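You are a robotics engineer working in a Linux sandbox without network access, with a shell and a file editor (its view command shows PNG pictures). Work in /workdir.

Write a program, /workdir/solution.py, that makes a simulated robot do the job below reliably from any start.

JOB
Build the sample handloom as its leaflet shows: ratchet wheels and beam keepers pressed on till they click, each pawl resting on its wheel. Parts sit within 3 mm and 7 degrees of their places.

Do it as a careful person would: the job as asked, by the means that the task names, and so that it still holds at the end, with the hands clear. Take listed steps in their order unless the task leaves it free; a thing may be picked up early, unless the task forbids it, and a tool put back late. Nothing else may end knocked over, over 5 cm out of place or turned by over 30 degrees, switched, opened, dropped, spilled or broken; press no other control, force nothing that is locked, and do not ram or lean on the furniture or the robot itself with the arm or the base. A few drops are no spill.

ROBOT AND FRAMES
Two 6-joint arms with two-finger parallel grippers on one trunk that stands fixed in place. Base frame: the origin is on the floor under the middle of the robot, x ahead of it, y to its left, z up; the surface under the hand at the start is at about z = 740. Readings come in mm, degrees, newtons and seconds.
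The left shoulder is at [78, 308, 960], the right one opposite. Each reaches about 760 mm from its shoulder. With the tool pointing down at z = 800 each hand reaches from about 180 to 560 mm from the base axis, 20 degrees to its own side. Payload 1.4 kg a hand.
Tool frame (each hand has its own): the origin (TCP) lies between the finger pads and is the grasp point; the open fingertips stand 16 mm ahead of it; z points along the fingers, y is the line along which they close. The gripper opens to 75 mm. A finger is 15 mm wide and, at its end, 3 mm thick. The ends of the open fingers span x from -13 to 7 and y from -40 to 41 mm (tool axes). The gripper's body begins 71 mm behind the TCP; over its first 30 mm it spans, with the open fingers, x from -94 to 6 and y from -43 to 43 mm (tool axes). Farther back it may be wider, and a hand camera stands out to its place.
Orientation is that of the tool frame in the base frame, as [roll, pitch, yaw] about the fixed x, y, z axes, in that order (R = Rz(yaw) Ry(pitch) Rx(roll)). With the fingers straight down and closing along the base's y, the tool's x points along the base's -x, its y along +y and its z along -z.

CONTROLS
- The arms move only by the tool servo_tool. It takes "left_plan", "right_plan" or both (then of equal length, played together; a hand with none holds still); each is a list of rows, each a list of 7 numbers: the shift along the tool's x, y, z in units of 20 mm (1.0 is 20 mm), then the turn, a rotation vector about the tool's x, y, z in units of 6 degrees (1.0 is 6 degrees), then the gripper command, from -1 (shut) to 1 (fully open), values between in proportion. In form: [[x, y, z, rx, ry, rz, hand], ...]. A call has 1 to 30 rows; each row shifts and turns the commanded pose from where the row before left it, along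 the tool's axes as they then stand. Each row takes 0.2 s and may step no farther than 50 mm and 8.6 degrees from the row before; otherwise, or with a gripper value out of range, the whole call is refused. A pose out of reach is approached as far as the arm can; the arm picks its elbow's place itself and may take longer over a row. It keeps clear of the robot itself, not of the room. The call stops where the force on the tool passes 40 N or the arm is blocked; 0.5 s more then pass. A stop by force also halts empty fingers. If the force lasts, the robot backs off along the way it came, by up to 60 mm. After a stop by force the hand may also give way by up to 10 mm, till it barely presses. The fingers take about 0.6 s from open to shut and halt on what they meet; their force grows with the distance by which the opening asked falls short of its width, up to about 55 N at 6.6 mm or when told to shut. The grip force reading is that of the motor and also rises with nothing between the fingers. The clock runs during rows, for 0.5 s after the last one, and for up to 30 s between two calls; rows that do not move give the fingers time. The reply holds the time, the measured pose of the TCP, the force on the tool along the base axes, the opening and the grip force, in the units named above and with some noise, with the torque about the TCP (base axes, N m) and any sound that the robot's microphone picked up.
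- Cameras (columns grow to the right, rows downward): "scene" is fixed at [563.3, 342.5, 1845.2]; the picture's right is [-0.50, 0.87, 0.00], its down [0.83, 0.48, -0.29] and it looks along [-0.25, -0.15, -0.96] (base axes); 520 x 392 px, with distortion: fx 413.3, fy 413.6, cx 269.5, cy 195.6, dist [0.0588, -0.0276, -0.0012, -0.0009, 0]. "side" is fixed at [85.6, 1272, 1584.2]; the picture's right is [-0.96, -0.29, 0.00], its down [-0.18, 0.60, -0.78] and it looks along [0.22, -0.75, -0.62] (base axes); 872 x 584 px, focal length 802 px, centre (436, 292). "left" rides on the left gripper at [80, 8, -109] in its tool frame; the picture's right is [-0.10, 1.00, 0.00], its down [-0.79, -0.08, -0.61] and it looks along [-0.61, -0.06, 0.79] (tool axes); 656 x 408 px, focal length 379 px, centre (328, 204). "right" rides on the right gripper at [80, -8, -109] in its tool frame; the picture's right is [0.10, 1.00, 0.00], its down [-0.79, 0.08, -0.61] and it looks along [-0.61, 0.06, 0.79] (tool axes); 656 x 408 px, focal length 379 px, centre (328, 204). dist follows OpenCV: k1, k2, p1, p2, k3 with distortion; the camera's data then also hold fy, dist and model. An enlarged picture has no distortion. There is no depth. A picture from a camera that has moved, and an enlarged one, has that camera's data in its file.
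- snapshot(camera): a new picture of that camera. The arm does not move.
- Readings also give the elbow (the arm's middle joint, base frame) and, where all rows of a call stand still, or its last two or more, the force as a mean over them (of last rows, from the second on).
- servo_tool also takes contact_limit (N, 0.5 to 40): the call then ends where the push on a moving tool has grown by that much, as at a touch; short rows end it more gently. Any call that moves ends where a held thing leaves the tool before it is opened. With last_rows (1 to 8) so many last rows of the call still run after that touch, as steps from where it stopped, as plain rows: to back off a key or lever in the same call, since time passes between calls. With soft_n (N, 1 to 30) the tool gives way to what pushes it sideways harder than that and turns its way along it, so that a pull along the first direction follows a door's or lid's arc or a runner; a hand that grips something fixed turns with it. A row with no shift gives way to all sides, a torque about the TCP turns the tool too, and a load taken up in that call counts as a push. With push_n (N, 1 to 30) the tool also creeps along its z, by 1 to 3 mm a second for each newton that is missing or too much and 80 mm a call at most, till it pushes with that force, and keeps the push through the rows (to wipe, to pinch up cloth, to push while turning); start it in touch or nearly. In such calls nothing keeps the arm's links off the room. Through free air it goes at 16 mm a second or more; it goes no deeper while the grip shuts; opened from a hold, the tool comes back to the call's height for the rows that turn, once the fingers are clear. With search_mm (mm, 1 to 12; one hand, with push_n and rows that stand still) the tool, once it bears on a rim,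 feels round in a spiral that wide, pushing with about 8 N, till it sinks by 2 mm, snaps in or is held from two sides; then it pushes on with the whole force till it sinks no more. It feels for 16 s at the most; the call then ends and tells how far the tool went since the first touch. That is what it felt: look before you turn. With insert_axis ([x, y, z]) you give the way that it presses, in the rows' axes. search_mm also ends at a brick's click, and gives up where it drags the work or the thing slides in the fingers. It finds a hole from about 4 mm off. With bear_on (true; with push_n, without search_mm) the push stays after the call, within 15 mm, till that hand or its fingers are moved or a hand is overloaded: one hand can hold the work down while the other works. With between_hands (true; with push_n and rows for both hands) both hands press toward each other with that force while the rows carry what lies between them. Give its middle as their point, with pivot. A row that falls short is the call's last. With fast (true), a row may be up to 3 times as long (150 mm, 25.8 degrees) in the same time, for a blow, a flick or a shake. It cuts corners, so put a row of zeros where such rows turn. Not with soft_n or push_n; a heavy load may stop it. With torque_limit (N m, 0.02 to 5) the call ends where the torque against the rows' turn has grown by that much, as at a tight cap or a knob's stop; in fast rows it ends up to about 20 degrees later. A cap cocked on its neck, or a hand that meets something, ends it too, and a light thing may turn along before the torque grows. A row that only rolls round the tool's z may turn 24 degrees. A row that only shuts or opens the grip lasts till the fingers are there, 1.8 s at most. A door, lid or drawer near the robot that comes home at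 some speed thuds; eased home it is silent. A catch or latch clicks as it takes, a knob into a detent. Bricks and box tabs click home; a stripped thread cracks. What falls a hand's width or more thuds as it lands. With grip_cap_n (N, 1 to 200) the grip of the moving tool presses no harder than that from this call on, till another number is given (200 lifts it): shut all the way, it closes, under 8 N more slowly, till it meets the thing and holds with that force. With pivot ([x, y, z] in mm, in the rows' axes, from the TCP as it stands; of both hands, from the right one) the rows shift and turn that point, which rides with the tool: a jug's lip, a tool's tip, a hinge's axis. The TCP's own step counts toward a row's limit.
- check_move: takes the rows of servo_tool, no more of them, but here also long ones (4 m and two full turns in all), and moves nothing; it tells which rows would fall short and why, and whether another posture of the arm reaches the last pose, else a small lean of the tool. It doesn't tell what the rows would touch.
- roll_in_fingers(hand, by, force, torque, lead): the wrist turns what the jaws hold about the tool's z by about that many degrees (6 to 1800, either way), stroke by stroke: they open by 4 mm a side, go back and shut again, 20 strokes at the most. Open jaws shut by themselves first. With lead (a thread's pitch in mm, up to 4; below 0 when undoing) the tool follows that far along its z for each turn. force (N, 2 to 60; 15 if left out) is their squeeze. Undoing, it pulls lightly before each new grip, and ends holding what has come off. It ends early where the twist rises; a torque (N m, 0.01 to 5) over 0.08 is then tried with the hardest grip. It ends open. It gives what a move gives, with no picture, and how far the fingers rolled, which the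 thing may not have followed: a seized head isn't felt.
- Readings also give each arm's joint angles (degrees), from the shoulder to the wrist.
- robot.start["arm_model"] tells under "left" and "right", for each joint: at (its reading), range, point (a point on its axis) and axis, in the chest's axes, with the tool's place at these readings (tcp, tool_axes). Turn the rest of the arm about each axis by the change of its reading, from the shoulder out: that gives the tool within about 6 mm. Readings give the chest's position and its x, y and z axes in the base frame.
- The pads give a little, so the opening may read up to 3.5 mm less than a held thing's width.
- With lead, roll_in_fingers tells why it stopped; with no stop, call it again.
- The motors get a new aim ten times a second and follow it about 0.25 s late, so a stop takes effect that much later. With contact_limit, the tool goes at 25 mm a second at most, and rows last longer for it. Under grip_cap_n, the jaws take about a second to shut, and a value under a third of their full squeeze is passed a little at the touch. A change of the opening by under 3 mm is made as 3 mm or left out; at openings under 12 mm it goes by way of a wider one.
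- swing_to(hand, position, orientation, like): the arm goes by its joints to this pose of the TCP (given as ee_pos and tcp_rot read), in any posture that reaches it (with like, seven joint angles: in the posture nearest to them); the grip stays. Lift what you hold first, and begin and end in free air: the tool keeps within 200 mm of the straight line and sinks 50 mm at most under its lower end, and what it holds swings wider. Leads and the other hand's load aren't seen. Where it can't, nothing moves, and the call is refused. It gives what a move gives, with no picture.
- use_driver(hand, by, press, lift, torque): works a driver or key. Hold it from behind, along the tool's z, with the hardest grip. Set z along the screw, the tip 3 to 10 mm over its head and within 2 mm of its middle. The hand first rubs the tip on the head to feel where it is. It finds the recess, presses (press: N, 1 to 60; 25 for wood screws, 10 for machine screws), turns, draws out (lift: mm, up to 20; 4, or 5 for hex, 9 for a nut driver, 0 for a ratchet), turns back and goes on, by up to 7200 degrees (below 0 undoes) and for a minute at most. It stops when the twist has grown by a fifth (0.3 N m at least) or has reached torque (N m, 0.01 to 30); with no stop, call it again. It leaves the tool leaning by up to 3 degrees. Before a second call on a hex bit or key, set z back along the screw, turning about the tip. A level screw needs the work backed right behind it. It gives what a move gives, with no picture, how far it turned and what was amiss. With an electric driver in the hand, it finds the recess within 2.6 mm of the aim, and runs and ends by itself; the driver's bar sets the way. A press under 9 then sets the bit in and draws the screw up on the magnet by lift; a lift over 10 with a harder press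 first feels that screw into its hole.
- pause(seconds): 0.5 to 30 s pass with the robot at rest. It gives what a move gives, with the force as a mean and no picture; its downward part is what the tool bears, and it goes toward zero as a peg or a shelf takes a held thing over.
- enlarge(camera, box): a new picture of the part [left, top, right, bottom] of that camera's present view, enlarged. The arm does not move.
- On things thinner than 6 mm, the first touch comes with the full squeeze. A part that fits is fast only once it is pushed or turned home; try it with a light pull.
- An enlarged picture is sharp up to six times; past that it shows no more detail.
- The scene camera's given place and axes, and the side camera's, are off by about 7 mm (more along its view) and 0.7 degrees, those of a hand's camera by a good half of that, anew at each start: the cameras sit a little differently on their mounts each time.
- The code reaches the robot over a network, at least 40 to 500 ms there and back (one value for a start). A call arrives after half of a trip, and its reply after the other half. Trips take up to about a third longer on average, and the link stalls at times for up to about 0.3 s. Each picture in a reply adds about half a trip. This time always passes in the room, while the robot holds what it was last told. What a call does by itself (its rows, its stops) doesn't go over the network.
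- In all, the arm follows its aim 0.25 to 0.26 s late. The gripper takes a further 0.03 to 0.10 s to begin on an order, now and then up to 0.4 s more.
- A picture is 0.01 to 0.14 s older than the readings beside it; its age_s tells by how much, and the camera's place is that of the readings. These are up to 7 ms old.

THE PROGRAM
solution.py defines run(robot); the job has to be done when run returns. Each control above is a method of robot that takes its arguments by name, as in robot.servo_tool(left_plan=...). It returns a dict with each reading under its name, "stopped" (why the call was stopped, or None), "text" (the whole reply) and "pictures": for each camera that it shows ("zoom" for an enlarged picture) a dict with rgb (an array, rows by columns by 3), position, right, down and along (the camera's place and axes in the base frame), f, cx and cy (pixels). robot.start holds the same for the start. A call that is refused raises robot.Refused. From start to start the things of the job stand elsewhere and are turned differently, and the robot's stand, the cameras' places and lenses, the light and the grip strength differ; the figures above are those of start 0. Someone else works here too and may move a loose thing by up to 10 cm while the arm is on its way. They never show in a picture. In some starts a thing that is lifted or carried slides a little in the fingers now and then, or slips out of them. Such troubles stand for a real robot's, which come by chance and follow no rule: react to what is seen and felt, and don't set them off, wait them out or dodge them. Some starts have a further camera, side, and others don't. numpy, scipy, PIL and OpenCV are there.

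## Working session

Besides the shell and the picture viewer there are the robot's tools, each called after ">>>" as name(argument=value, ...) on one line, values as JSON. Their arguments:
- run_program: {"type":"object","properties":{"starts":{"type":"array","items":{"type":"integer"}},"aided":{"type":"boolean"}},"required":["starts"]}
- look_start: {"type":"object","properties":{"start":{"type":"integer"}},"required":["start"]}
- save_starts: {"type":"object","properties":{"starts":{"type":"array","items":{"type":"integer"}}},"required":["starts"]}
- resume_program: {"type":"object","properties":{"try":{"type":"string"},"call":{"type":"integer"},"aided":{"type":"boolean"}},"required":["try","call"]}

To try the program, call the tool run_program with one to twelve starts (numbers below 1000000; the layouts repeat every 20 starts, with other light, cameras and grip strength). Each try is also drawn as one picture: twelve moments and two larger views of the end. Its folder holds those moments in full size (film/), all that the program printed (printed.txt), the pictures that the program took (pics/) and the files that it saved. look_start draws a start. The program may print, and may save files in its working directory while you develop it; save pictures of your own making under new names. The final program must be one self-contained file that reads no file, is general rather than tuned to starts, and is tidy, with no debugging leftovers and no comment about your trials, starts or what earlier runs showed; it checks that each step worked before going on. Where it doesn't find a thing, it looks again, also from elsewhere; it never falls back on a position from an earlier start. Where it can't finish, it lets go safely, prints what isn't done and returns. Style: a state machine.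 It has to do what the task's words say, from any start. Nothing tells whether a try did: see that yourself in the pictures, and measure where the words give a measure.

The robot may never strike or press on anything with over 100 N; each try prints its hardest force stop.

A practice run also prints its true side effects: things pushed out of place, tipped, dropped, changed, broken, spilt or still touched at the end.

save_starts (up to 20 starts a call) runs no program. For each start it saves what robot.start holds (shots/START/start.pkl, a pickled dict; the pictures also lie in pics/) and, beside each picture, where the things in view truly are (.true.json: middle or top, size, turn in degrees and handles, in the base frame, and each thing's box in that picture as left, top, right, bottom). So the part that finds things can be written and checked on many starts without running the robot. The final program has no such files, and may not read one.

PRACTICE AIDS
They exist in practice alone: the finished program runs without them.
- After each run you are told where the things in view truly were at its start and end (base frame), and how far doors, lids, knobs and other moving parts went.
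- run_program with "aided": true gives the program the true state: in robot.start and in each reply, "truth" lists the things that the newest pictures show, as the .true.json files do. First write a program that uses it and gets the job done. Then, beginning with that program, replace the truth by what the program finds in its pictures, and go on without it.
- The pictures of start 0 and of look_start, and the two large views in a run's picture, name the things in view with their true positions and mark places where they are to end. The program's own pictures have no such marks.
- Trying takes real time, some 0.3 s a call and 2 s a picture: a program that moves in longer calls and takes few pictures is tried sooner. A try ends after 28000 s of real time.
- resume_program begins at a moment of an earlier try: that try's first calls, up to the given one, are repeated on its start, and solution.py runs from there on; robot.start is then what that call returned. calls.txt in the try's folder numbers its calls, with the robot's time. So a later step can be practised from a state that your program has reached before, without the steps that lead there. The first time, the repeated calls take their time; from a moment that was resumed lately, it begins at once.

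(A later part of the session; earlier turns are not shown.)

```bash
cd /workdir && cat src/d_arm.py
```

```text
# ---------------------------------------------------------------- the arms

OPEN = 75.0
TIP = np.array([0, 0, 16.0])
WRIST = np.array([-44, 0, -166.3])
DOWN = np.diag([-1.0, 1, -1])
UPPER_ARM, FOREARM, WRIST_DROP = np.array([0, 0, 264.0]), np.array([-60, 0, 245.0]), np.array([0, 0, 74.0])
STIFFNESS = np.array([80, 80, 80, 12, 10, 10]) * 1000.0
LOWEST, HIGHEST = np.array([-120, -85, 22, -87, -85, -116]), np.array([120, 115, 170, 87, 85, 116])


def finger_shape(s):
    """In the tool's axes, with the pad on the plane y = 0."""
    def cut(back, thick):
        return [(x, s * y, 15.8 - back) for x in (6.1, -5.5 - 0.84 * back) for y in (0.04 * back - 0.4, thick)]
    cuts = [cut(0, 2.3), cut(28, 7.0), cut(52, 17.1), cut(72, 25.6)]
    lines = [(cuts[0][0], cuts[0][1]), (cuts[0][1], cuts[1][1]), (cuts[1][1], cuts[2][1]), (cut(8, 0)[2], cuts[2][2])]
    solids = [Solid(a + b, GREY, seen=False) for a, b in ((cuts[0], cuts[1]), (cuts[1], cuts[3]))]
    return Shape(solids + [box((-94, 6), (0, s * 26), (-71, -54), GREY, seen=False)],
                 lines=lines, spacing=1.5, fringe=1.0)


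def robot_shape(solids, berth=8.0):
    return Shape(solids, fringe=4.0, berth=berth, spacing=6)


FINGERS = mirrored(finger_shape)
PALM = robot_shape([box((-94, 6), (-43, 43), (-86, -60), ANY)], berth=3.0)
HAND = robot_shape([rod((-44, 0, 0), Z, (-200, -86), 30, ANY), box((-100, -70), (-22, 22), (-125, -86), ANY),
                    box((-14, 75), (-12, 12), (-131, -116), ANY), box((70, 106), (-22, 22), (-140, -103), ANY)], berth=6.0)
LINKS = [robot_shape([rod(ORIGIN, Z, (0, 295), 36, ANY)]),
         robot_shape([rod((-45, 0, 0), Z, (-30, 275), 44, ANY)]),
         robot_shape([box((-35, 35), (-40, 40), (-45, 32), ANY), rod((0, 0, -74), X, (20, 100), 34, ANY)])]
TRUNK = Shape([box((-70, 160), (-440, 440), (810, 860), ANY)], spacing=8, berth=5.0)
SHOULDERS = robot_shape([rod((-15, 0, 0), Z, (860, 1500), 30, ANY)]
                        + mirrored(lambda s: rod((65, s * 300, 0), Z, (860, 1000), 55, ANY)))


def frames(q):
    """For rows of joint angles: the poses of upper arm, forearm, wrist and tool, from the arm's foot."""
    T = np.tile(np.eye(4), (4, len(q), 1, 1))
    swing = turns(Z, q[:, 0])
    R = [swing @ turns(Y, pitch) for pitch in (q[:, 1], q[:, 1:3].sum(1), q[:, 1:4].sum(1) - 180)]
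    T[:, :, :3, :3] = R + [R[2] @ turns(X, q[:, 4]) @ turns(Z, q[:, 5]) @ DOWN]
    T[0, :, :3, 3] = swing @ (20 * X)
    for k, reach in enumerate((R[0] @ UPPER_ARM, R[1] @ FOREARM, -R[2] @ WRIST_DROP - T[3, :, :3, :3] @ WRIST)):
        T[k + 1, :, :3, 3] = T[k, :, :3, 3] + reach
    return T


def angles(T):
    """Joint angles for a stack of tool poses given from the arm's foot; nan where out of reach."""
    wrist = T[:, :3, 3] + T[:, :3, :3] @ WRIST
    swing = np.degrees(np.arctan2(wrist[:, 1], wrist[:, 0]))
    R = turns(Z, -swing) @ T[:, :3, :3] @ DOWN
    pitch, roll, spin = np.arctan2(R[:, 0, 2], R[:, 2, 2]), np.arcsin(-R[:, 1, 2].clip(-1, 1)), np.arctan2(*R[:, 1, :2].T)
    out = np.hypot(wrist[:, 0], wrist[:, 1]) - 20 + WRIST_DROP[2] * np.sin(pitch)
    up = wrist[:, 2] + WRIST_DROP[2] * np.cos(pitch)
    a, b = UPPER_ARM[2], np.linalg.norm(FOREARM)
    cosine = (out ** 2 + up ** 2 - a * a - b * b) / (2 * a * b)
    bend = np.arccos(np.where(np.abs(cosine) < 1, cosine, np.nan))
    shoulder = np.arctan2(out, up) - np.arctan2(b * np.sin(bend), a + b * np.cos(bend))
    elbow = bend + math.atan2(-FOREARM[0], FOREARM[2])
    return np.column_stack([swing, np.degrees([shoulder, elbow, pitch + math.pi - shoulder - elbow, roll, spin]).T])


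def strain(q):
    """Grows as joints near their stops; inf beyond them."""
    room = np.nan_to_num(np.minimum(q - LOWEST, HIGHEST - q), nan=-1)
    return np.where(room.min(-1) > 0, (np.maximum(1 - room / 22, 0) ** 2).sum(-1) * 4, np.inf)


def hand_pieces(tools, opening):
    """The two fingers, the palm and the rest of a hand, each with its poses for a stack of tool poses."""
    half = tools[:, :3, 1] * np.reshape(opening, (-1, 1)) / 2
    return [(FINGERS[0], shifted(tools, -half)), (FINGERS[1], shifted(tools, half)), (PALM, tools), (HAND, tools)]


def camera_pose(picture):
    u, _, vt = np.linalg.svd(np.array([picture['right'], picture['down'], picture['along']]).T)
    return pose(picture['position'], u @ vt)


class Arm:
    """One arm. All poses are true ones: the readings are put right by what its camera has seen."""

    # Sigmas of the joints' offsets in degrees, and of the foot's shift in mm and its lean in degrees.
    DOUBT = np.array([1.5, 1.5, 1.5, 3, 3, 3, 10, 10, 6, 0.4, 0.4])

    def __init__(self, robot, name):
        self.robot, self.name, self.side = robot, name, 1 if name == 'left' else -1
        self.nominal, self.parked = pose((60, self.side * 300, 960)), np.array([self.side * 95.0, -15, 105, 60, 0, 0])
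        self.errors, self.spread = np.zeros(11), np.diag(self.DOUBT ** 2)
        self.sightings, self.local = [], np.eye(4)
        self.load, self.grip, self.flush, self.width = None, None, None, 0.0
        self.asked, self.squeeze = OPEN, 200
        self.clicked = self.watching = False
        self.read(robot.start)
        self.aim = self.q
        self.mount = inv(self.tool) @ camera_pose(robot.start['pictures'][name])

    def read(self, reply):
        self.reply = reply
        R = Rotation.from_euler('xyz', reply[self.name + '_tcp_rot'], degrees=True).as_matrix()
        self.q = angles((inv(self.nominal) @ pose(reply[self.name + '_ee_pos'], R))[None])[0]
        self.opening = reply[self.name + '_opening']
        self.force = np.array(reply[self.name + '_contact_force'])
        heard = str(reply.get('heard'))
        self.clicked = (self.clicked or 'snap' in heard or 'click' in heard) and 'pop' not in heard
        self.carry()

    def carry(self):
        if self.load:
            self.load.T = self.tool @ self.grip

    def foot(self, errors):
        return self.nominal @ pose(errors[6:9], rot(np.radians([errors[9], errors[10], 0])))

    def links(self, q):
        return self.local @ self.foot(self.errors) @ frames(np.atleast_2d(q) + self.errors[:6])

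    def joints(self, T):
        """The readings at which the tool stands at a pose, or at each of a stack of poses."""
        q = angles((inv(self.local @ self.foot(self.errors)) @ T).reshape(-1, 4, 4)) - self.errors[:6]
        return q.reshape(T.shape[:-2] + (6,))

    @property
    def tool(self):
        return self.links(self.q)[3, 0]

    @property
    def aimed(self):
        return self.links(self.aim)[3, 0]

    def pieces(self, q, opening):
        """The arm's shapes, each with its poses for the rows of q: the hand's first, the upper arm last."""
        links = self.links(q)
        return hand_pieces(links[3], opening) + list(zip(LINKS, links))[::-1]

    def body(self, q=None, opening=None):
        pieces = self.pieces(self.q if q is None else q, self.opening if opening is None else opening)
        return [Thing(self.name + ' arm', shape, T[0]) for shape, T in pieces]

    def camera(self, q, errors):
        return self.foot(errors) @ frames(q[None] + errors[:6])[3, 0] @ self.mount

    def camera_doubt(self):
        """A root of the covariance of where the camera is, as a twist about the TCP."""
        here, pivot = inv(self.camera(self.q, self.errors)), self.tool[:3, 3]
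        J = np.array([untwist(self.camera(self.q, self.errors + 0.1 * e) @ here, pivot) * 10 for e in np.eye(11)]).T
        return np.linalg.cholesky(J @ self.spread @ J.T + np.diag(np.r_[[1.5] * 3, [0.005] * 3] ** 2))

    def learn(self, seen, covariance):
        """Takes in one more true pose of the camera, and solves for the arm's errors anew."""
        noise = covariance + np.diag(np.r_[[0.8] * 3, [0.003] * 3] ** 2)
        self.sightings.append((self.q, seen, self.tool[:3, 3], np.linalg.inv(np.linalg.cholesky(noise))))

        def misses(errors):
            return np.concatenate([weight @ untwist(T @ inv(self.camera(q, errors)), pivot)
                                   for q, T, pivot, weight in self.sightings] + [errors / self.DOUBT])
        best = least_squares(misses, self.errors, loss='soft_l1', f_scale=2.0, max_nfev=20)
        self.errors, self.spread = best.x, np.linalg.inv(best.jac.T @ best.jac)

    def play(self, qs):
        """Runs through rows of joint angles."""
        poses = frames(np.vstack([self.aim, qs]))[3]
        steps = np.linalg.inv(poses[:-1]) @ poses[1:]
        rows = np.column_stack([steps[:, :3, 3] / 20, np.degrees(rotvec(steps)) / 6,
                                np.full(len(steps), 2 * self.asked / OPEN - 1)])
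        for first in range(0, len(rows), 30):
            plan = {self.name + '_plan': rows[first:first + 30].tolist()}
            self.read(self.robot.servo_tool(**plan, grip_cap_n=self.squeeze))
            if self.reply['stopped']:
                self.aim = self.q
                raise Setback(f'the {self.name} arm was stopped: {self.reply["stopped"]}')
        self.aim = qs[-1]

    def slide(self, goal, step=12.0):
        """Moves the aim straight to goal; against something that holds it, the tool stays behind and presses."""
        qs = self.joints(line(self.aimed, goal, step))
        if not np.isfinite(qs).all():
            raise Setback('the way is out of reach')
        self.play(qs)

    def settle(self, goal, within=1.0, tries=4):
        """In free air: goes straight to goal, and trims away what the joints' friction leaves."""
        self.slide(goal)
        for _ in range(tries):
            distance, turned = apart(self.tool, goal)
            if distance < within and turned < 0.5 * within:
                break
            self.aim = self.joints(between(goal, self.tool, 0.7))
            self.slide(goal)

    def levers(self, point, q):
        """How a point that rides with the tool moves, in mm for a radian of each joint."""
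        tools = self.links(np.vstack([q, q + np.eye(6)]))[3]
        return np.degrees(apply(tools[1:], apply(inv(tools[0]), [point]))[:, 0] - point)

    def compliance(self, point):
        """How far such a point gives way, in mm for each newton."""
        levers = self.levers(point, self.q)
        return levers.T / STIFFNESS @ levers

    def strained(self, tool, pushes):
        """The aim with which the soft joints, held at the pose tool, push with some forces, each at its point."""
        q = self.joints(tool)
        if not np.isfinite(q).all():
            raise Setback('the way is out of reach')
        return q + sum(np.degrees(self.levers(point, q) @ force / STIFFNESS) for point, force in pushes)

    def bear(self, tool, pushes):
        goal = np.clip(self.strained(tool, pushes), LOWEST, HIGHEST)
        distance, turned = apart(self.aimed, self.links(goal)[3, 0])
        self.play(np.linspace(self.aim, goal, 2 + int(max(distance / 4, turned / 2)))[1:])

    def jaws(self, opening, squeeze=200):
        self.asked, self.squeeze = float(np.clip(opening, 0, OPEN)), squeeze
        self.play(np.tile(self.aim, (3 if squeeze == 200 else 6, 1)))

    def relax(self):
        """Takes the aim back to where the tool is, and forgets a load that is no longer between the fingers."""
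        self.bear(self.tool, [])
        self.jaws(self.asked, self.squeeze)
        if self.opening < self.width - 4:
            self.load = None

    def take(self, part, grip):
        self.load, self.grip, self.flush, self.width, part.holder = part, grip, grip, self.opening, None

    def let_go(self, opening):
        """Opens the fingers and draws them back."""
        self.load = None
        self.jaws(opening)
        self.slide(self.aimed @ pose(-45 * Z), step=8.0)
```

```bash
cd /workdir && cat src/e_plan.py src/f_loom.py
```

```text
# ---------------------------------------------------------------- planning

class Setback(Exception):
    """A step did not work out; the text says how."""


def sunk(shape, points):
    """For each set of points in a shape's frame: how far the nearest lies outside it, if that is near."""
    outside = np.maximum(shape.low - points, points - shape.high).max(-1)
    least = np.maximum(outside.min(1), Obstacles.NEAR)
    i, j = np.nonzero(outside < Obstacles.NEAR)
    if len(i):
        np.minimum.at(least, i, shape.depth(points[i, j]))
    return least


def gaps(shape, other, poses):
    """The room between two shapes, for each pose of the first in the frame of the other."""
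    return np.minimum(sunk(other, apply(poses, shape.probes)), sunk(shape, apply(np.linalg.inv(poses), other.probes)))


class Obstacles:
    """Things that stand still while something moves."""

    NEAR = 32.0

    def __init__(self, things):
        self.shapes = [t.shape for t in things]
        self.into = np.array([inv(t.T) for t in things])
        self.middles = np.array([apply(t.T, t.shape.middle) for t in things])
        self.lows, self.highs, self.reaches, self.berths = (
            np.array([getattr(s, a) for s in self.shapes]) for a in ('low', 'high', 'reach', 'berth'))

    def room(self, pieces, most=16.0):
        """For each row of the pieces' poses: the least room, less the berths, and at most most."""
        room = np.full(len(pieces[0][1]), most)
        for shape, poses in pieces:
            corners = apply(poses, list(itertools.product(*zip(shape.low, shape.high))))
            local = apply(self.into, corners.reshape(-1, 3)).reshape(len(self.shapes), -1, 8, 3)
            theirs = apply(np.linalg.inv(poses), self.middles)
            far = np.maximum(np.maximum(self.lows[:, None] - local.max(2), local.min(2) - self.highs[:, None]).max(-1),
                             (np.maximum(shape.low - theirs, theirs - shape.high).max(-1) - self.reaches).T)
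            berths = self.berths + shape.berth
            for k in np.argsort(far.min(1)):
                rows = np.flatnonzero(far[k] - berths[k] < np.where(room > -3, room, -np.inf))
                if len(rows):
                    room[rows] = np.minimum(room[rows], gaps(shape, self.shapes[k], self.into[k] @ poses[rows]) - berths[k])
        return room


class Mover:
    """An arm with its opening and its load, among obstacles. The robot itself guards its trunk by the readings."""

    GUARDED = Obstacles([Thing('trunk', TRUNK, pose())])

    def __init__(self, arm, things, opening, load=None, grip=None):
        self.arm, self.opening, self.load, self.grip = arm, opening, load, grip
        self.obstacles = Obstacles([t for t in things if t is not load])

    @classmethod
    def guard(cls, arm, qs, opening, most=16.0):
        return cls.GUARDED.room(hand_pieces(arm.nominal @ frames(np.asarray(qs))[3], opening), most + 3) - 3

    def room(self, qs, most=16.0):
        pieces = self.arm.pieces(qs, self.opening)
        loaded = [(self.load.shape, pieces[2][1] @ self.grip)] if self.load else []
        room = np.minimum(self.obstacles.room(pieces[:-2] + loaded, most), self.guard(self.arm, qs, self.opening, most))
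        return np.minimum(room, self.obstacles.room([(s, T @ pose(90 * Z)) for s, T in pieces[-2:-1]], most))

    def steps(self, a, b, step, degrees):
        """Rows from a to b by the joints, without a."""
        fine = np.linspace(a, b, 9)
        tools = frames(fine)[3]
        way = np.linalg.norm(np.diff(tools[:, :3, 3], axis=0), axis=1).max()
        turned = max(angle(A.T @ B) for A, B in zip(tools[:-1, :3, :3], tools[1:, :3, :3]))
        return np.linspace(a, b, 1 + max(1, math.ceil(8 * max(way / step, turned / degrees))))[1:]

    def route(self, start, goal):
        """Corners of a free way between two sets of joint angles."""
        ends = self.room([start, goal])

        def free(a, b):
            qs = self.steps(a, b, 18, 5)
            away = np.minimum(*(np.abs(qs - end).max(1) + 2 * room for end, room in zip((start, goal), ends)))
            needed = np.minimum(away / 2 - 1.5, 12)
            return all((self.room(qs[part], 12.5) > needed[part]).all()
                       for part in (slice(len(qs) // 2, None, 5), slice(None)))

        if free(start, goal):
            return [start, goal]
        rng, trees = np.random.default_rng(1), ([[start]], [[goal]])
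        for turn_number in range(400):
            grown, other = trees[turn_number % 2], trees[1 - turn_number % 2]
            branch = grown[rng.integers(len(grown)) if turn_number > 12 else 0]
            q = branch[-1] + rng.uniform(0, 0.5) * (other[0][0] - branch[-1]) + rng.normal(size=6) * min(2 + turn_number / 3, 20)
            q = np.clip(q + rng.uniform(0, 1) * np.array([0, -26, -6, 14, 0, 0]), LOWEST, HIGHEST)
            if self.room([q])[0] > 8 and free(branch[-1], q):
                grown.append(branch + [q])
                nearest = min(other, key=lambda b: np.abs(b[-1] - q).sum())
                if free(q, nearest[-1]):
                    corners = grown[-1] + nearest[::-1]
                    return self.straightened(corners if corners[0] is start else corners[::-1], free)
        raise Setback('no free way for the arm')

    @staticmethod
    def straightened(corners, free):
        kept, at = corners[:1], 0
        while at < len(corners) - 1:
            at = next(k for k in range(len(corners) - 1, at, -1) if k == at + 1 or free(corners[at], corners[k]))
            kept.append(corners[at])
        return kept

    def rows(self, start, goal):
        corners = self.route(start, goal)
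        pace = (30, 6) if self.load else (42, 7.5)
        return np.vstack([self.steps(a, b, *pace) for a, b in zip(corners, corners[1:])])
# ---------------------------------------------------------------- the loom

U, V = 0, 1


class Fitting:
    """How a kind of part goes home, along way in the base's frame. U and V are the two directions across that way.

    The part leads with a point nose mm ahead of its origin. rims tells with how many mm to go it can land on
    something, and in which directions it is then to be swept. In each direction it comes leaning by slant degrees
    and aside mm from its middle, and its guides may give way by give mm. For the last short mm there is no room
    for the fingers to open."""

    def __init__(self, nose, rims, slant, aside, give=(0, 0), way=-Z, short=0.0, clicks=False):
        self.nose, self.rims, self.way, self.short, self.clicks = nose, rims, way, short, clicks
        self.slant, self.aside, self.give = (np.array(pair, float) for pair in (slant, aside, give))
        self.levels = np.array([max((left for left, axes in rims.items() if axis in axes), default=0) for axis in (U, V)])
        self.entry = max(rims) + 2


FITTINGS = {
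    'side': Fitting(0, {14: (V, U)}, (1, 12), (3, 4)),
    'post': Fitting(0, {17: (V, U)}, (8, 8), (4, 4)),
    'rail': Fitting(-18, {36: (V,), 18: (U,)}, (12, 0), (3.5, 0), (0, 4)),
    'beam': Fitting(0, {41: (V,), 30: (U,)}, (0, 0), (0, 0), (0, 3)),
    'wheel': Fitting(7, {17: (V,)}, (0, -12), (0, 3), way=Y, short=9, clicks=True),
    'keeper': Fitting(17, {17: (U,)}, (12, 0), (4, 0), clicks=True),
    'pawl': Fitting(5, {16: (V,)}, (0, -12), (0, 3), way=Y, short=7),
    'heddle': Fitting(0, {72.5: (U, V)}, (10, 2), (3.5, 2), (4, 4)),
    'shuttle': Fitting(5, {8: (U,)}, (8, 0), (4, 0)),
}


# How loosely the parts sit in the loom: sigmas of their shift in mm and their turn in degrees, in the base's axes.
PLAY = {'side': ((0.3, 0.4, 0), (1.5, 0, 0)), 'post': ((0.3, 0.3, 0), (0.8, 0.8, 0)), 'rail': ((0.4, 0.8, 0), 0),
        'beam': ((0.3, 1.8, 0), 0), 'wheel': ((0, 2, 0), (0, 6, 0)), 'keeper': ((0, 1, 0), 0),
        'pawl': ((0, 1.5, 0), (0, 3, 0)), 'heddle': ((1, 1, 0), 0), 'shuttle': ((1, 1, 0), 0)}


class Place:
    """Where a part belongs, in the base's frame: it is put in at T, and drops from there by droop degrees."""

    def __init__(self, kind, T, droop=0.0):
        self.kind, self.T, self.fitting = kind, T, FITTINGS[kind.split()[-1]]
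        self.droop = turn(Y, droop)
        self.part, self.done = None, False

    def drooped(self, T):
        return pose(T[:3, 3], self.droop @ T[:3, :3])

    def holds(self, T):
        """Tells whether the part, at the pose T in the base's frame, sits here."""
        shape, off = SHAPES[self.kind], inv(self.drooped(self.T)) @ T
        return np.linalg.norm(apply(off, shape.middle) - shape.middle) < 3.5 and shape.depth(apply(off, shape.corners)).max() < 5.5


def leaflet_steps():
    upright = spun(X, 90)
    return [
        [Place('plain side', flat(0, 85, -14)), Place('pinned side', flat(0, -85, -14))],
        [Place('post', flat(0, 64, -17, 180)), Place('post', flat(0, -64, -17))]
        + mirrored(lambda s: Place('rail', flat(s * 128, 0, 30, 90))),
        [Place('cloth beam', flat(-85, 0, 40.6, 90)), Place('warp beam', flat(85, 0, 40.6, 90))],
        mirrored(lambda s: Place('wheel', pose((s * 85, -100, 40.6)) @ upright))
        + [Place('keeper', flat(s * 85, t * 85, 66)) for t in (-1, 1) for s in (-1, 1)],
        mirrored(lambda s: Place('pawl', flat(s * 42, -100, 74, 90 - 90 * s) @ upright @ spun(Z, 2), 10 * s))
        + [Place('heddle', flat(0, 0, 20.5, 90)), Place('shuttle', flat(-35, 0, 88, 90))]]


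class Hold:
    """A family of grips: the fingertips at one of the tips, closing along across, and pointing along towards
    after a lean about across. They open by gap a side, and only a hold that fits is used to put a part in."""

    def __init__(self, tips, across, towards, width, leans=range(-60, 61, 10), gap=7.0, fits=True, cost=0.0):
        self.width, self.gap, self.fits = width, gap, fits
        self.tools, self.costs = [], []
        for (rank, tip), lean, y in itertools.product(enumerate(tips), leans, (across, -across)):
            z = turn(across, lean) @ towards
            self.tools.append(pose(tip - TIP[2] * z, np.column_stack([np.cross(y, z), y, z])))
            self.costs.append(cost + 0.3 * rank + (lean / 70) ** 2)


class Kind:
    """The grips of a kind of part as tool poses in its frame, and the turns that leave it as it was."""

    def __init__(self, name, holds, alike):
        self.shape, self.alike = SHAPES[name], np.array(alike)
        rows = [(T, cost, h.width, h.gap, h.fits) for h in holds for T, cost in zip(h.tools, h.costs)]
        tools, costs, widths, gaps, fits = (np.array(column) for column in zip(*rows))
        alone = Obstacles([Thing(name, self.shape, pose())])
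        free = alone.room(hand_pieces(tools, widths + 2 * gaps)) > 1.5
        self.tools = (self.alike[:, None] @ tools[free]).reshape(-1, 4, 4)
        self.costs, self.widths, self.gaps, self.fits = (np.tile(a[free], len(alike)) for a in (costs, widths, gaps, fits))
        self.openings = self.widths + 2 * self.gaps


@functools.cache
def kind_of(name):
    same, half_turn = [pose()], [pose(), spun(Z, 180)]
    if name.endswith('side'):
        fallen = mirrored(lambda s: Hold([(x, 3 * s, 73) for x in (-107, 107)], X, s * Y, 30.8, (-20, 0, 20), 3.5, False))
        return Kind(name, [Hold([(0, 0, 77), (12, 0, 77), (-12, 0, 77)], Y, -Z, 12)] + fallen, same)
    if name.endswith('beam'):
        tips = [(x, 0, -7) for x in (0, 20, -20, 40, -40)]
        return Kind(name, [Hold(tips, Y, -Z, 34 if name == 'cloth beam' else 40, range(-60, 61, 15), gap=5.0)],
                    [spun(X, a) for a in range(0, 360, 20)])
    if name == 'rail':
        return Kind(name, [Hold([(x, 0, 24) for x in (0, 25, -25)], Y, -Z, 10),
                           Hold([(x, 2.5, 22) for x in (55, -55)], Z, Y, 44, (-30, 0, 30), 5.0, False)], half_turn)
    if name == 'post':
        return Kind(name, [Hold([(0, 0, 88), (0, 0, 96)], X, -Z, 24),
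                           Hold([(0, 0, 40)], X, -Z, 24, (-90, -70, 70, 90), fits=False),
                           Hold([(0, 0, 30)], Y, -Z, 20, (-90, -70, 70, 90), fits=False)], same)
    if name == 'heddle':
        return Kind(name, [Hold([(x, 0, 72) for x in (0, 25, -25)], Y, -Z, 10)], half_turn)
    if name == 'shuttle':
        return Kind(name, [Hold([(x, 0, -4) for x in (0, 20, -20, 40, -40)], Y, -Z, 27, gap=5.0),
                           Hold([(x, 0, 0) for x in (75, -75)], Z, Y, 10, (-30, 0, 30), fits=False)],
                    half_turn + [T @ spun(X, 180) for T in half_turn])
    if name == 'keeper':
        wide = range(-90, 91, 15)
        return Kind(name, [Hold([(0, 0, 2.5), (0, 0, 5), (8, 0, 4), (11, 0, 4)], Y, -Z, 15, wide, gap=5.0),
                           Hold([(0, 0, 2.5), (0, 0, 5), (0, 3, 6), (0, -3, 6)], X, -Z, 30, wide, gap=4.0, cost=0.3),
                           Hold([(0, y, -10) for y in (3, -3)], X, -Z, 12, range(90, 271, 30), 5.0, False),
                           Hold([(0, 0, -8)], Y, -Z, 12, range(90, 271, 30), 5.0, False)], half_turn)
    if name == 'wheel':
        return Kind(name, [Hold([(0, 0, -4)], Y, -Z, 44, (-40, -20, 0, 20, 40), gap=5.0, fits=False),
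                           Hold([(10, 0, 0)], Z, -X, 14, (0,), gap=4.0)],
                    [spun(Z, a) @ spun(X, b) for a in np.arange(0, 360, 22.5) for b in (0, 180)])
    return Kind(name, [Hold([(0, 0, -2.5)], Y, -Z, 18, (-40, -20, 0, 20, 40), gap=5.0, fits=False),
                       Hold([(34, -3, 0)], Z, -Y, 10, gap=4.0)], [pose(), spun(X, 180)])


def lying(shape, R):
    return pose(-(shape.corners @ R[2]).min() * Z, R)


def rests_of(name):
    """The poses in which a part can lie on the level z = 0; in the first it is safe to put it down."""
    ups = {'post': (Z, X, -X, Y, -Y), 'keeper': (Z, -Z, (0, 1, 0.09), (0.88, 0, 0.47)), 'rail': (Z, Y), 'heddle': (Z, Y),
           'plain side': (Z, Y, -Y), 'pinned side': (Z, -Y, (0, 0.97, 0.23)), 'pawl': (Z, (-0.08, 1, 0))}.get(name, [Z])
    return [lying(SHAPES[name], Rotation.align_vectors([Z], [unit(up)])[0].as_matrix()) for up in ups]


def attitudes(name, tilted):
    """The ways in which a part may lie turned: at rest on a level, or leaning on something as well."""
    rests = [T[:3, :3] for T in rests_of(name)]
    if tilted:
        rests += [turn(Y, math.degrees(math.acos(1 - (k + 0.5) / 20))) @ turn(Z, 137.5 * k) for k in range(40)]
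    return np.vstack([turns(Z, np.arange(0, 360, np.clip(400 / SHAPES[name].reach, 4, 12))) @ R for R in rests])


class Leg:
    """One hand's share in moving a part: its grip, the part's pose at the end, and what happens there."""

    PLACE, PASS, PUT_DOWN = 'place', 'pass', 'put down'

    def __init__(self, arm, tool, width, gap, fits, end=None, ending=None):
        self.arm, self.tool, self.width, self.gap, self.fits = arm, tool, width, gap, fits
        self.opening, self.end, self.ending = width + 2 * gap, end, ending

    def until(self, end, ending):
        return Leg(self.arm, self.tool, self.width, self.gap, self.fits, end, ending)


class Planner:
    """Finds the legs that take a part to its place: directly, from hand to hand, or by way of a put-down."""

    BACK, LIFT, STAND_OFF = 45.0, 45.0, 20.0
    PASSING, RESTING = 5.0, 7.0

    def __init__(self, arms, things, part, place, base, whim=0):
        """After setbacks, a whim above 0 makes it try other grips."""
        self.arms, self.part, self.kind = arms, part, kind_of(part.name)
        self.costs = self.kind.costs + np.random.default_rng(whim).uniform(0, min(whim, 3), len(self.kind.costs))
        self.things = [t for t in things if t is not part]
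        way, short = base[:3, :3] @ place.fitting.way, place.fitting.short
        self.goals = base @ place.T @ self.kind.alike
        self.short, self.out = -way * short, -way * (place.fitting.entry + self.STAND_OFF - short)
        fits, count = self.kind.fits, len(self.kind.tools)
        self.last_costs = {arm: np.full(count, np.inf) for arm in arms}
        self.last_ends = {arm: np.zeros((count, 4, 4)) for arm in arms}
        for arm in arms:
            self.last_costs[arm][fits], self.last_ends[arm][fits] = self.placing(
                arm, self.kind.tools[fits], self.kind.openings[fits])

    def ease(self, arm, tools, openings, away, most=150):
        """What it costs to work at each of some tool poses, to come along the fingers and to leave by away."""
        qs = [arm.joints(T) for T in (tools, tools @ pose(-self.BACK * Z), shifted(tools, away))]
        cost = sum(strain(q) for q in qs) / 3 + 2.5 * (1 + tools[:, 2, 2])
        rows = np.argsort(cost)[:min(most, np.isfinite(cost).sum())]
        eased = np.full(len(cost), np.inf)
        if len(rows):
            room = Mover(arm, self.things, np.tile(openings[rows], 3)).room(np.vstack([q[rows] for q in qs]), 8.0)
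            eased[rows] = cost[rows] + cramped(room.reshape(3, -1).min(0))
        return eased

    def picking(self, arm, T, costs=0.0):
        """For each grip, the cost of picking the part up from the pose T, on top of the given costs."""
        costs, kind = costs + self.costs, self.kind
        ks = np.isfinite(costs)
        costs[ks] += self.ease(arm, T @ kind.tools[ks], kind.openings[ks], self.LIFT * Z, 300)
        return costs

    def placing(self, arm, tools, openings):
        """For each of some grips: the cost of putting the part in with it, and the part's pose then."""
        every = (shifted(self.goals, self.short) @ tools[:, None]).reshape(-1, 4, 4)
        _, first, back = np.unique((every.reshape(-1, 16) @ np.sqrt(np.arange(16))).round(4), True, True)
        cost = self.ease(arm, every[first], np.repeat(openings, len(self.goals))[first], self.out)
        cost = cost[back].reshape(len(tools), -1)
        return cost.min(1), self.goals[cost.argmin(1)]

    def leg(self, arm, k):
        kind = self.kind
        return Leg(arm, kind.tools[k], kind.widths[k], kind.gaps[k], kind.fits[k], self.last_ends[arm][k], Leg.PLACE)

    def plan(self, held=None):
        """The cost and the legs, beginning with the leg held if the part is in a hand already."""
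        if held:
            cost, end = self.placing(held.arm, held.tool[None], np.array([held.opening]))
            firsts, plans = [(0.0, held)], [(cost[0] if held.fits else np.inf, [held.until(end[0], Leg.PLACE)])]
        else:
            firsts, plans = [], []
            for arm in self.arms:
                costs = self.picking(arm, self.part.T)
                firsts += [(costs[k], self.leg(arm, k)) for k in np.argsort(costs)[:25] if np.isfinite(costs[k])]
                costs = costs + self.last_costs[arm]
                plans.append((costs.min(), [self.leg(arm, costs.argmin())]))
        for planning in (self.passing, self.resting):
            plans += planning(firsts, min(cost for cost, _ in plans))
        cost, legs = min(plans, key=lambda plan: plan[0])
        return cost, legs if np.isfinite(cost) else []

    def passing(self, firsts, limit):
        pairs, plans = [], []
        for cost, leg in firsts:
            taker = next(a for a in self.arms if a is not leg.arm)
            costs = cost + self.PASSING + self.costs + self.last_costs[taker]
            ks = np.argsort(costs)[:min(200, (costs < limit).sum())]
            if len(ks):
                costs = costs[ks] + cramped(self.between_hands(leg, ks) - 1)
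                pairs += [(costs[i], leg, self.leg(taker, ks[i])) for i in np.argsort(costs)[:5]]
        for cost, giving, taking in sorted(pairs, key=lambda pair: pair[0])[:40]:
            if cost + 0.5 < limit:
                effort, end = self.meeting(giving, taking)
                plans.append((cost + effort, [giving.until(end, Leg.PASS), taking]))
                limit = min(limit, cost + effort)
        return plans

    def between_hands(self, leg, ks):
        """The room between the hand of a leg and hands with the grips ks, either of them open."""
        kind, rooms = self.kind, []
        for mine, theirs in ((leg.width, kind.openings), (leg.opening, kind.widths)):
            hand = [Thing('hand', shape, T[0]) for shape, T in hand_pieces(leg.tool[None], mine)]
            rooms.append(Obstacles(hand).room(hand_pieces(kind.tools[ks], theirs[ks]), 8.0))
        return np.minimum(*rooms)

    def meeting(self, giving, taking):
        """The cost of the best pose at which to pass the part on, and that pose."""
        poses = meeting_poses()
        qs = [[leg.arm.joints(poses @ leg.tool @ pose(-back * Z)) for back in (0, self.BACK)] for leg in (giving, taking)]
        cost = sum(strain(q) + (q[:, 3:] ** 2).sum(1) / 12000 for pair in qs for q in pair) / 2
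        for k in np.argsort(cost)[:min(8, np.isfinite(cost).sum())]:
            giver, taker = giving.arm.body(qs[0][0][k], giving.opening), taking.arm.pieces(qs[1][0][k], taking.opening)
            rooms = [Obstacles(giver).room(taker[4:]), Obstacles(giver[4:]).room(taker[:4]),
                     Mover(giving.arm, self.things, giving.opening, self.part, inv(giving.tool)).room([qs[0][0][k]]),
                     Mover(taking.arm, self.things, taking.opening).room([qs[1][0][k]])]
            if min(rooms) > 12:
                return cost[k], poses[k]
        return np.inf, None

    def spots(self, rest, count=500):
        """Poses in which the part can be left on a tray or on the base, lying as it does in the pose rest."""
        rng, shape = np.random.default_rng(0), self.kind.shape
        floors = [t.T @ pose(rng.uniform(t.shape.low, t.shape.high) * (1, 1, 0) + FLOORS[t.name] * Z)
                  for t in self.things if t.name in FLOORS for _ in range(count)]
        spots = np.array([T @ spun(Z, rng.uniform(0, 360)) @ rest @ self.kind.alike[rng.integers(len(self.kind.alike))]
                          for T in floors])
        spots = spots[Obstacles(self.things).room([(shape, shifted(spots, 8 * Z))], 8.0) > 7.5]
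        under = apply(spots, shape.corners[np.argsort(shape.corners[:, 0])[::1 + len(shape.corners) // 16]])
        under[:, :, 2] = under[:, :, 2].min(1, keepdims=True) - 3
        borne = [t.shape.depth(apply(inv(t.T), under.reshape(-1, 3))) < 0 for t in self.things if t.name in FLOORS]
        return spots[np.any(borne, 0).reshape(len(spots), -1).all(1)]

    def anywhere(self, held):
        """The leg that puts a held part down where that is easiest."""
        for rest in rests_of(self.part.name) + [lying(self.kind.shape, self.part.T[:3, :3])]:
            spots = self.spots(rest)
            costs = self.ease(held.arm, spots @ held.tool, np.full(len(spots), held.opening), self.LIFT * Z)
            if np.isfinite(costs).any():
                return held.until(spots[costs.argmin()], Leg.PUT_DOWN)
        raise Setback(f'there is no room to put the {self.part.name} down')

    def resting(self, firsts, limit):
        if not firsts or limit < self.RESTING + 2:
            return []
        spots, plans = self.spots(rests_of(self.part.name)[0]), []

        def rough(arm, tools, costs):
            at = (spots[:, None] @ tools).reshape(-1, 4, 4)
            return (strain(arm.joints(at)) + 2.5 * (1 + at[:, 2, 2])).reshape(len(spots), -1).T + costs[:, None]
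        lasts = {arm: np.argsort(costs + self.costs)[:60] for arm, costs in self.last_costs.items()}
        putting = np.vstack([rough(leg.arm, leg.tool[None], np.array([cost])) for cost, leg in firsts])
        taking = np.vstack([rough(arm, self.kind.tools[ks], self.last_costs[arm][ks]) for arm, ks in lasts.items()])
        total = putting.min(0) + taking.min(0)
        for k in np.argsort(total)[:min(10, np.isfinite(total).sum())]:
            options = [firsts[i] for i in np.argsort(putting[:, k])[:3]]
            costs = [cost + self.ease(leg.arm, (spots[k] @ leg.tool)[None], np.array([leg.opening]), self.LIFT * Z)[0]
                     for cost, leg in options]
            cost = min(costs) + min(self.picking(arm, spots[k], self.last_costs[arm]).min() for arm in self.arms)
            plans.append((cost + self.RESTING, [options[np.argmin(costs)][1].until(spots[k], Leg.PUT_DOWN)]))
        return plans


def cramped(room):
    """What it costs to work with so little room."""
    return np.where(room > 0.8, 4 / np.maximum(room, 0.8) - 0.5, np.inf)


@functools.cache
def meeting_poses(count=5000):
    poses = np.tile(np.eye(4), (count, 1, 1))
    poses[:, :3, :3] = Rotation.random(count, 0).as_matrix()
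    poses[:, :3, 3] = np.random.default_rng(0).uniform((330, -90, 930), (470, 90, 1020), (count, 3))
    return poses
```

```bash
cd /workdir && cat src/g_world.py
```

```text
# ---------------------------------------------------------------- what is where

class World:
    """The arms and the things as far as they are known, and the ways of looking at them."""

    def __init__(self, robot):
        self.robot = robot
        self.arms = [Arm(robot, name) for name in ('left', 'right')]
        self.trunk = Thing('trunk', TRUNK, pose())
        self.things = [Thing('table', SHAPES['table'], flat(0, 0, TABLE)), self.trunk, Thing('shoulders', SHOULDERS, pose())]
        self.overhead = camera_pose(robot.start['pictures']['scene'])
        self.built = {}

    def named(self, name):
        return [t for t in self.things if t.name == name]

    @property
    def base(self):
        return self.named('base')[0]

    @property
    def holders(self):
        return [t for t in self.things if t.name in FLOORS]

    def riders(self, holder):
        return [holder] + [t for t in self.things if t.holder is holder]

    def other(self, arm):
        return next(a for a in self.arms if a is not arm)

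    def nearest(self, point):
        return min(self.arms, key=lambda arm: np.linalg.norm(arm.nominal[:3, 3] - point))

    def holder_under(self, part):
        """The tray or base that a part lies on, if any."""
        return next((t for t in self.holders
                     if (np.abs(apply(inv(t.T) @ part.T, part.shape.middle) - t.shape.middle)
                         < (t.shape.high - t.shape.low) / 2)[:2].all()), None)

    def build_in(self, part, seat):
        self.built[part], part.T, part.holder = seat, self.base.T @ seat, self.base

    def bodies(self):
        return [t for arm in self.arms for t in arm.body()]

    def mover(self, arm, opening=None):
        things = self.things + self.other(arm).body()
        return Mover(arm, things, max(arm.opening, arm.asked) if opening is None else opening, arm.load, arm.grip)

    def travel(self, arm, q):
        arm.watching = False
        arm.play(self.mover(arm).rows(arm.aim, q))
        if apart(arm.tool, arm.aimed)[0] > 12:
            arm.aim = arm.q

    def reach(self, arm, tool):
        """Takes the tool from anywhere to a pose in free air."""
        arm.local = np.eye(4)
        q = arm.joints(tool)
        if not np.isfinite(strain(q)):
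            raise Setback('out of reach')
        self.travel(arm, q)

    def park(self, arm):
        arm.local = np.eye(4)
        if np.abs(arm.aim - arm.parked).max() > 1:
            self.travel(arm, arm.parked)

    def zoomed(self, camera, T, point=None, size=None):
        """A view from a camera at T: all of it, or the part that is size mm high round a point."""
        whole = View(self.robot.start['pictures'][camera], T)
        middle, extent = whole.size / 2, whole.size
        if point is not None:
            middle, depth = whole.project(point)
            extent = whole.size * np.clip(size * whole.f / depth / whole.size[1], 1 / 6, 1)
        corner = np.clip(middle - extent / 2, 0, whole.size - extent)
        reply = self.robot.enlarge(camera=camera, box=np.r_[corner, corner + extent].round().astype(int).tolist())
        return View(reply['pictures']['zoom'], T)

    def sliding(self, holder, shift, degrees):
        return Freedom(self.riders(holder), apply(holder.T, holder.shape.middle), (shift, shift, 0), (0, 0, degrees))

    def unseen(self, things):
        """All that may hide some things from above."""
        return [t for t in self.things if t not in things] + self.bodies()

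    def locate(self, view, holder, centre, span, yaws):
        """Looks for a tray, the base or the leaflet, with what it holds, up to span from centre."""
        things, level, options = self.riders(holder), TABLE - holder.shape.low[2], []
        group, known = [(t.shape, inv(holder.T) @ t.T) for t in things], self.unseen(things)

        def put(T):
            for thing, (_, local) in zip(things, group):
                thing.T = T @ local
        taken = [apply(t.T, t.shape.middle) for t in self.holders if t is not holder]
        found = [T for _, T in hunt(view, group, known, (*centre, level), span, 8, yaws, 24)
                 if all(np.linalg.norm((apply(T, holder.shape.middle) - point)[:2]) > 200 for point in taken)]
        before = holder.T
        for T in found[:4]:
            put(hunt(view, group, known, T[:3, 3], (60, 60), 4, heading(T) + np.arange(-8, 9, 2), 1)[0][1])
            fit = Fit([view], things, known + things, [Freedom(things, holder.T[:3, 3], (8, 8, 0), (0, 0, 2)),
                                                       Freedom(things, holder.T[:3, 3], (0, 0, 6), (0.6, 0.6, 0))], 24)
            if fit.support[holder] > 0.4:
                options.append((fit.score, flat(*holder.T[:2, 3], level, heading(holder.T))))
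        put(max(options, key=lambda option: option[0], default=(0, before))[1])
        if not options:
            raise Setback(f'the {holder.name} is not to be seen')

    def survey(self):
        """Finds the big things in the picture from above, and that camera's true pose with them."""
        del self.things[3:]
        whole = self.zoomed('scene', self.overhead)
        for name, yaws in (('fittings tray', range(0, 360, 8)), ('base', range(0, 180, 8)),
                           ('frame tray', range(0, 360, 8)), ('leaflet', range(-48, 49, 8))):
            holder = Thing(name, SHAPES[name], pose())
            self.things += [holder] + [Thing(kind, SHAPES[kind], T, holder) for kind, T in PACKING.get(name, [])]
            self.locate(whole, holder, (520, 250), (350, 750), yaws)
        views = [whole] + [self.zoomed('scene', self.overhead, apply(t.T, t.shape.middle), 380) for t in self.holders]
        big, middle = self.holders + self.named('leaflet'), self.base.T[:3, 3]
        freedoms = [Freedom(views + self.things[3:], middle, (12, 12, 0), (0, 0, 0.7)),
                    Freedom(views, middle, (0, 0, 10), (0.7, 0.7, 0))]
        Fit(views, big + [self.trunk], self.things + self.bodies(), freedoms + [self.sliding(t, 4, 1) for t in big], 64)
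        self.overhead = whole.T

    def refit(self, holder):
        """Looks from above where a tray or the base stands now."""
        for _ in range(2):
            view = self.zoomed('scene', self.overhead, apply(holder.T, holder.shape.middle), 420)
            fit = Fit([view], self.riders(holder), self.things + self.bodies(), [self.sliding(holder, 5, 1.5)], 48)
            if fit.support[holder] > 0.6:
                return
            self.locate(self.zoomed('scene', self.overhead), holder, holder.T[:2, 3], (250, 250),
                        heading(holder.T) + np.arange(-64, 65, 8))

    def vantage(self, arm, point, bearing, slope, distance):
        """The tool pose from which the hand's camera sees a point past the fingers; bearing is from the arm's foot."""
        x, y = point[:2] - arm.nominal[:2, 3]
        R = turn(Z, math.degrees(math.atan2(y, x)) + bearing) @ turn(Y, slope - 69) @ DOWN
        return pose(point - R @ (distance * turn(Y, -21) @ Z + arm.mount[:3, 3]), R)

    def calibrate(self, arm):
        """Finds where the camera sits on the hand by the fingers, and the arm's errors by the things."""
        tray = self.named('frame tray' if arm.side > 0 else 'fittings tray')[0]
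        near, far = apply(tray.T, tray.shape.middle), self.base.T[:3, 3]
        shots = [(0.5, 0, 55), (0.0, 0, 75), (0.2, 75, 65), (0.2, -75, 65), (1.0, 0, 50), (0.4, 45, 45), (0.4, -45, 45),
                 (0.0, 0, 40)]
        fingers, nominal, pictures = arm.body()[:3], arm.mount, []
        for thing in fingers:
            thing.T = inv(arm.tool) @ thing.T
        for share, bearing, slope in shots:
            qs = arm.joints(np.array([self.vantage(arm, near + share * (far - near), bearing, slope, d) for d in (400, 450, 500)]))
            qs = qs[np.isfinite(strain(qs))]
            lower = arm.joints(shifted(arm.links(qs)[3], (20, 0, -45)))
            qs = qs[self.mover(arm).room(np.where(np.isfinite(lower), lower, qs)) > 15] if len(qs) else qs
            if len(qs):
                self.travel(arm, qs[0])
                pictures.append(self.robot.snapshot(camera=arm.name)['pictures'][arm.name])
                views = [View(p, nominal) for p in pictures]
                Fit(views, fingers[:2], fingers, [Freedom(views, nominal[:3, 3], (1.9, 1.9, 4), 0.25, nominal[:3, :3])], 16)
                arm.mount = views[0].T
                view = View(pictures[-1], arm.tool @ arm.mount)
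                riding = self.riding(arm, view)
                seen = self.holders + [t for t in self.things if t.name.endswith(('side', 'beam'))]
                fit = Fit([view], seen, self.things + riding.members[1:] + self.other(arm).body(), [riding], 100, 150)
                if fit.share(seen) > 0.5:
                    arm.learn(view.T, riding.basis @ fit.spread @ riding.basis.T)
        if len(arm.sightings) < 3:
            raise Setback(f'the {arm.name} camera does not show the things')

    @staticmethod
    def riding(arm, view):
        """The freedom of a hand's camera, with all that rides with it."""
        freedom = Freedom([view] + arm.body()[:3] + ([arm.load] if arm.load else []), arm.tool[:3, 3], 1, 1)
        freedom.basis = arm.camera_doubt()
        return freedom

    def watch(self, arm, point, things, eye):
        """Brings a free hand to where its camera shows some things round a point, from another side than an eye."""
        arm.local, options = np.eye(4), []
        stands = itertools.product(range(-60, 61, 20), (12, 25, 38, 52), (320, 400, 480, 560, 640))
        qs = arm.joints(np.array([self.vantage(arm, point, *stand) for stand in stands]))
        qs = qs[strain(qs) < 2]
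        qs = qs[self.mover(arm).room(qs, 24.0) > 23] if len(qs) else qs
        points = [apply(t.T, t.shape.points) for t in things]
        points = [p[np.argsort(np.linalg.norm(p - point, axis=1))[:360:8]] for p in points]
        screens, sight = self.things + self.other(arm).body(), unit(point - eye)
        for q in qs:
            lens = (arm.links(q)[3, 0] @ arm.mount)[:3, 3]
            seen = [(cast(lens, p - lens, screens, lambda t: t.shape.fringe)[0] > 0.997).mean() + 0.02 for p in points]
            across = np.linalg.norm(np.cross(unit(point - lens), sight))
            options.append((seen[0] * np.mean(seen[1:] or 1) * across / (1 + strain(q) + np.abs(q - arm.aim).max() / 200), q))
        if options:
            self.travel(arm, max(options, key=lambda option: option[0])[1])
            arm.watching = True

    def look(self, arm, parts=(), freedoms=(), starts=12, close=None, slack=1.5):
        """Fits the trays, the loom, the hand's load and some more parts to a picture from the hand.

        The part close is also looked at from above, and by the other hand if that is watching. The load may have
        slid in the fingers by about slack mm."""
        views = [View(self.robot.snapshot(camera=arm.name)['pictures'][arm.name], arm.tool @ arm.mount)]
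        riding, tool, other = self.riding(arm, views[0]), arm.tool, self.other(arm)
        freedoms = [riding, *freedoms] + [self.sliding(t, 1.5, 0.4) for t in self.holders]
        for part, seat in self.built.items():
            part.T = self.base.T @ seat
            freedoms.append(Freedom([part], part.T[:3, 3], *PLAY[part.name.split()[-1]], self.base.T[:3, :3]))
        rocking = [t for t in self.built if not t.name.endswith(('side', 'post', 'heddle'))]
        freedoms.append(Freedom(rocking, self.base.T[:3, 3], (0, 1.5, 0), 0, self.base.T[:3, :3]))
        parts = list(dict.fromkeys([*parts, *self.holders, *self.built]))
        if close:
            field = apply(close.T, close.shape.middle), close.shape.reach + 170
            views.append(self.zoomed('scene', self.overhead, *field))
            if other.watching:
                views.append(self.zoomed(other.name, other.tool @ other.mount, *field))
                freedoms.append(self.riding(other, views[-1]))
        if arm.load:
            slipped = untwist(arm.grip @ inv(arm.flush), np.zeros(3)) * (1, 0, 1, 0, 1, 0)
            arm.load.T = tool @ twist(slipped, np.zeros(3)) @ arm.flush
            freedoms.append(Freedom([arm.load], tool[:3, 3], (slack, 0.4, slack), (0.5, 2 * slack, 0.5), tool[:3, :3]))
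            parts.append(arm.load)
        fit = Fit(views, parts, self.things + riding.members[1:4] + arm.body()[3:] + other.body(), freedoms, starts, 160)
        for seeing, view in zip((arm, other), views[::2]):
            seeing.local = view.T @ inv(seeing.camera(seeing.q, seeing.errors))
        if arm.load:
            arm.grip = inv(arm.tool) @ arm.load.T
        return fit


class Search:
    """Finds a part anew that is not where it was thought to be."""

    TILE, LIKELY, SURE = 240.0, 0.5, 0.62

    def __init__(self, world, part, misses):
        """misses holds the points at which it was found before, to no avail."""
        self.world, self.part, self.shape, self.misses = world, part, part.shape, misses
        self.known = [t for t in world.things if t is not part]

    def doubt(self, point):
        return 0.08 * sum(np.linalg.norm(point - miss) < 12 for miss in self.misses)

    def guesses(self, view, centre):
        """The likeliest poses at which the part lies round centre, with their scores."""
        Rs = attitudes(self.part.name, False)
        scores, rays = Clues(view, self.known, self.shape, centre).match(Rs, 0.55 * self.TILE)
        for k in np.argsort(-scores)[:12]:
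            floor = view.eye + rays[k] * min(cast(view.eye, rays[k:k + 1], self.known)[0][0], 2000)
            height = -((self.shape.corners - self.shape.middle) @ Rs[k][2]).min()
            point = floor + rays[k] * height / rays[k, 2]
            yield scores[k] - self.doubt(point), pose(point - Rs[k] @ self.shape.middle, Rs[k])

    def from_above(self, centre):
        return self.world.zoomed('scene', self.world.overhead, centre, self.TILE + 2.2 * self.shape.reach)

    def from_hand(self, centre):
        arm = self.world.nearest(centre)
        self.world.watch(arm, centre, [self.part], self.world.overhead[:3, 3])
        self.world.look(arm, starts=24)
        return self.world.zoomed(arm.name, arm.tool @ arm.mount, centre, self.TILE + 2.2 * self.shape.reach)

    def examine(self, guess):
        """Looks at a place from above and with a hand. Tells how well the part fits there at best, and in what pose."""
        world, part, shape = self.world, self.part, self.shape
        part.T, point, size = guess, apply(guess, shape.middle), 2 * shape.reach + 80
        arm = world.nearest(point)
        for each in world.arms:
            world.park(each)
        views = [world.zoomed('scene', world.overhead, point, size)]
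        world.watch(arm, point, [part], views[0].eye)
        if not arm.watching:
            return 0.0, guess
        world.look(arm, starts=24)
        views.append(world.zoomed(arm.name, arm.tool @ arm.mount, point, size))
        Rs, starts, options = attitudes(part.name, True), [guess], []
        scores, rays = zip(*[Clues(view, self.known, shape, point).match(Rs, 30) for view in views])
        points, gaps_between = crossing(np.array([view.eye for view in views]), np.array(rays))
        for k in np.argsort(gaps_between / 40 - sum(scores))[:60]:
            T = pose(points[k] - Rs[k] @ shape.middle, Rs[k])
            if len(starts) < 12 and all(shape.depth(apply(inv(T) @ S, shape.corners)).max() > 3 for S in starts):
                starts.append(T)
        for part.T in starts:
            middle = apply(part.T, shape.middle)
            fit = Fit(views, [part], world.things, [Freedom([part], middle, 2.5, 120 / shape.reach + 2)], 24)
            sunken = max(TABLE - 2 - apply(part.T, shape.corners)[:, 2].min(), 0)
            options.append((fit.support[part] * fit.count[part] / (fit.count[part] + 12) - sunken / 30, part.T))
        support, T = max(options, key=lambda option: option[0])
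        return support - self.doubt(apply(T, shape.middle)), T

    def run(self, last):
        """Looks round the pose last, then all over the table, and at last with the hands. Tells whether it found it."""
        world, middle = self.world, np.r_[apply(last, self.shape.middle)[:2], TABLE + 15]
        across = unit(np.cross(world.overhead[:3, 0], Z))
        tiles = [middle + self.TILE * (i * across + j * np.cross(across, Z)) for i in range(-5, 6) for j in range(-5, 6)]
        tiles = sorted((p for p in tiles if p[0] > 80 and np.linalg.norm(p - world.nearest(p).nominal[:3, 3]) < 720),
                       key=lambda p: np.linalg.norm(p - middle))
        best, tried = (0.0, last), []
        for seeing, centres, guesses in ((self.from_above, [middle], [(self.LIKELY, last)]),
                                         (self.from_above, tiles[1:], []), (self.from_hand, tiles[:9], [])):
            for arm in world.arms:
                world.park(arm)
            guesses += [guess for centre in centres for guess in self.guesses(seeing(centre), centre)]
            fresh = len(tried) + 3
            for score, T in sorted(guesses, key=lambda guess: -guess[0]):
                point = apply(T, self.shape.middle)
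                if score >= self.LIKELY and len(tried) < fresh and all(np.linalg.norm(point - p) > 20 for p in tried):
                    tried.append(point)
                    best = max(best, self.examine(T), key=lambda option: option[0])
                    if best[0] > self.SURE + 0.1:
                        break
            if best[0] > self.SURE:
                break
        self.part.T = best[1] if best[0] > self.SURE else last
        return best[0] > self.SURE
```

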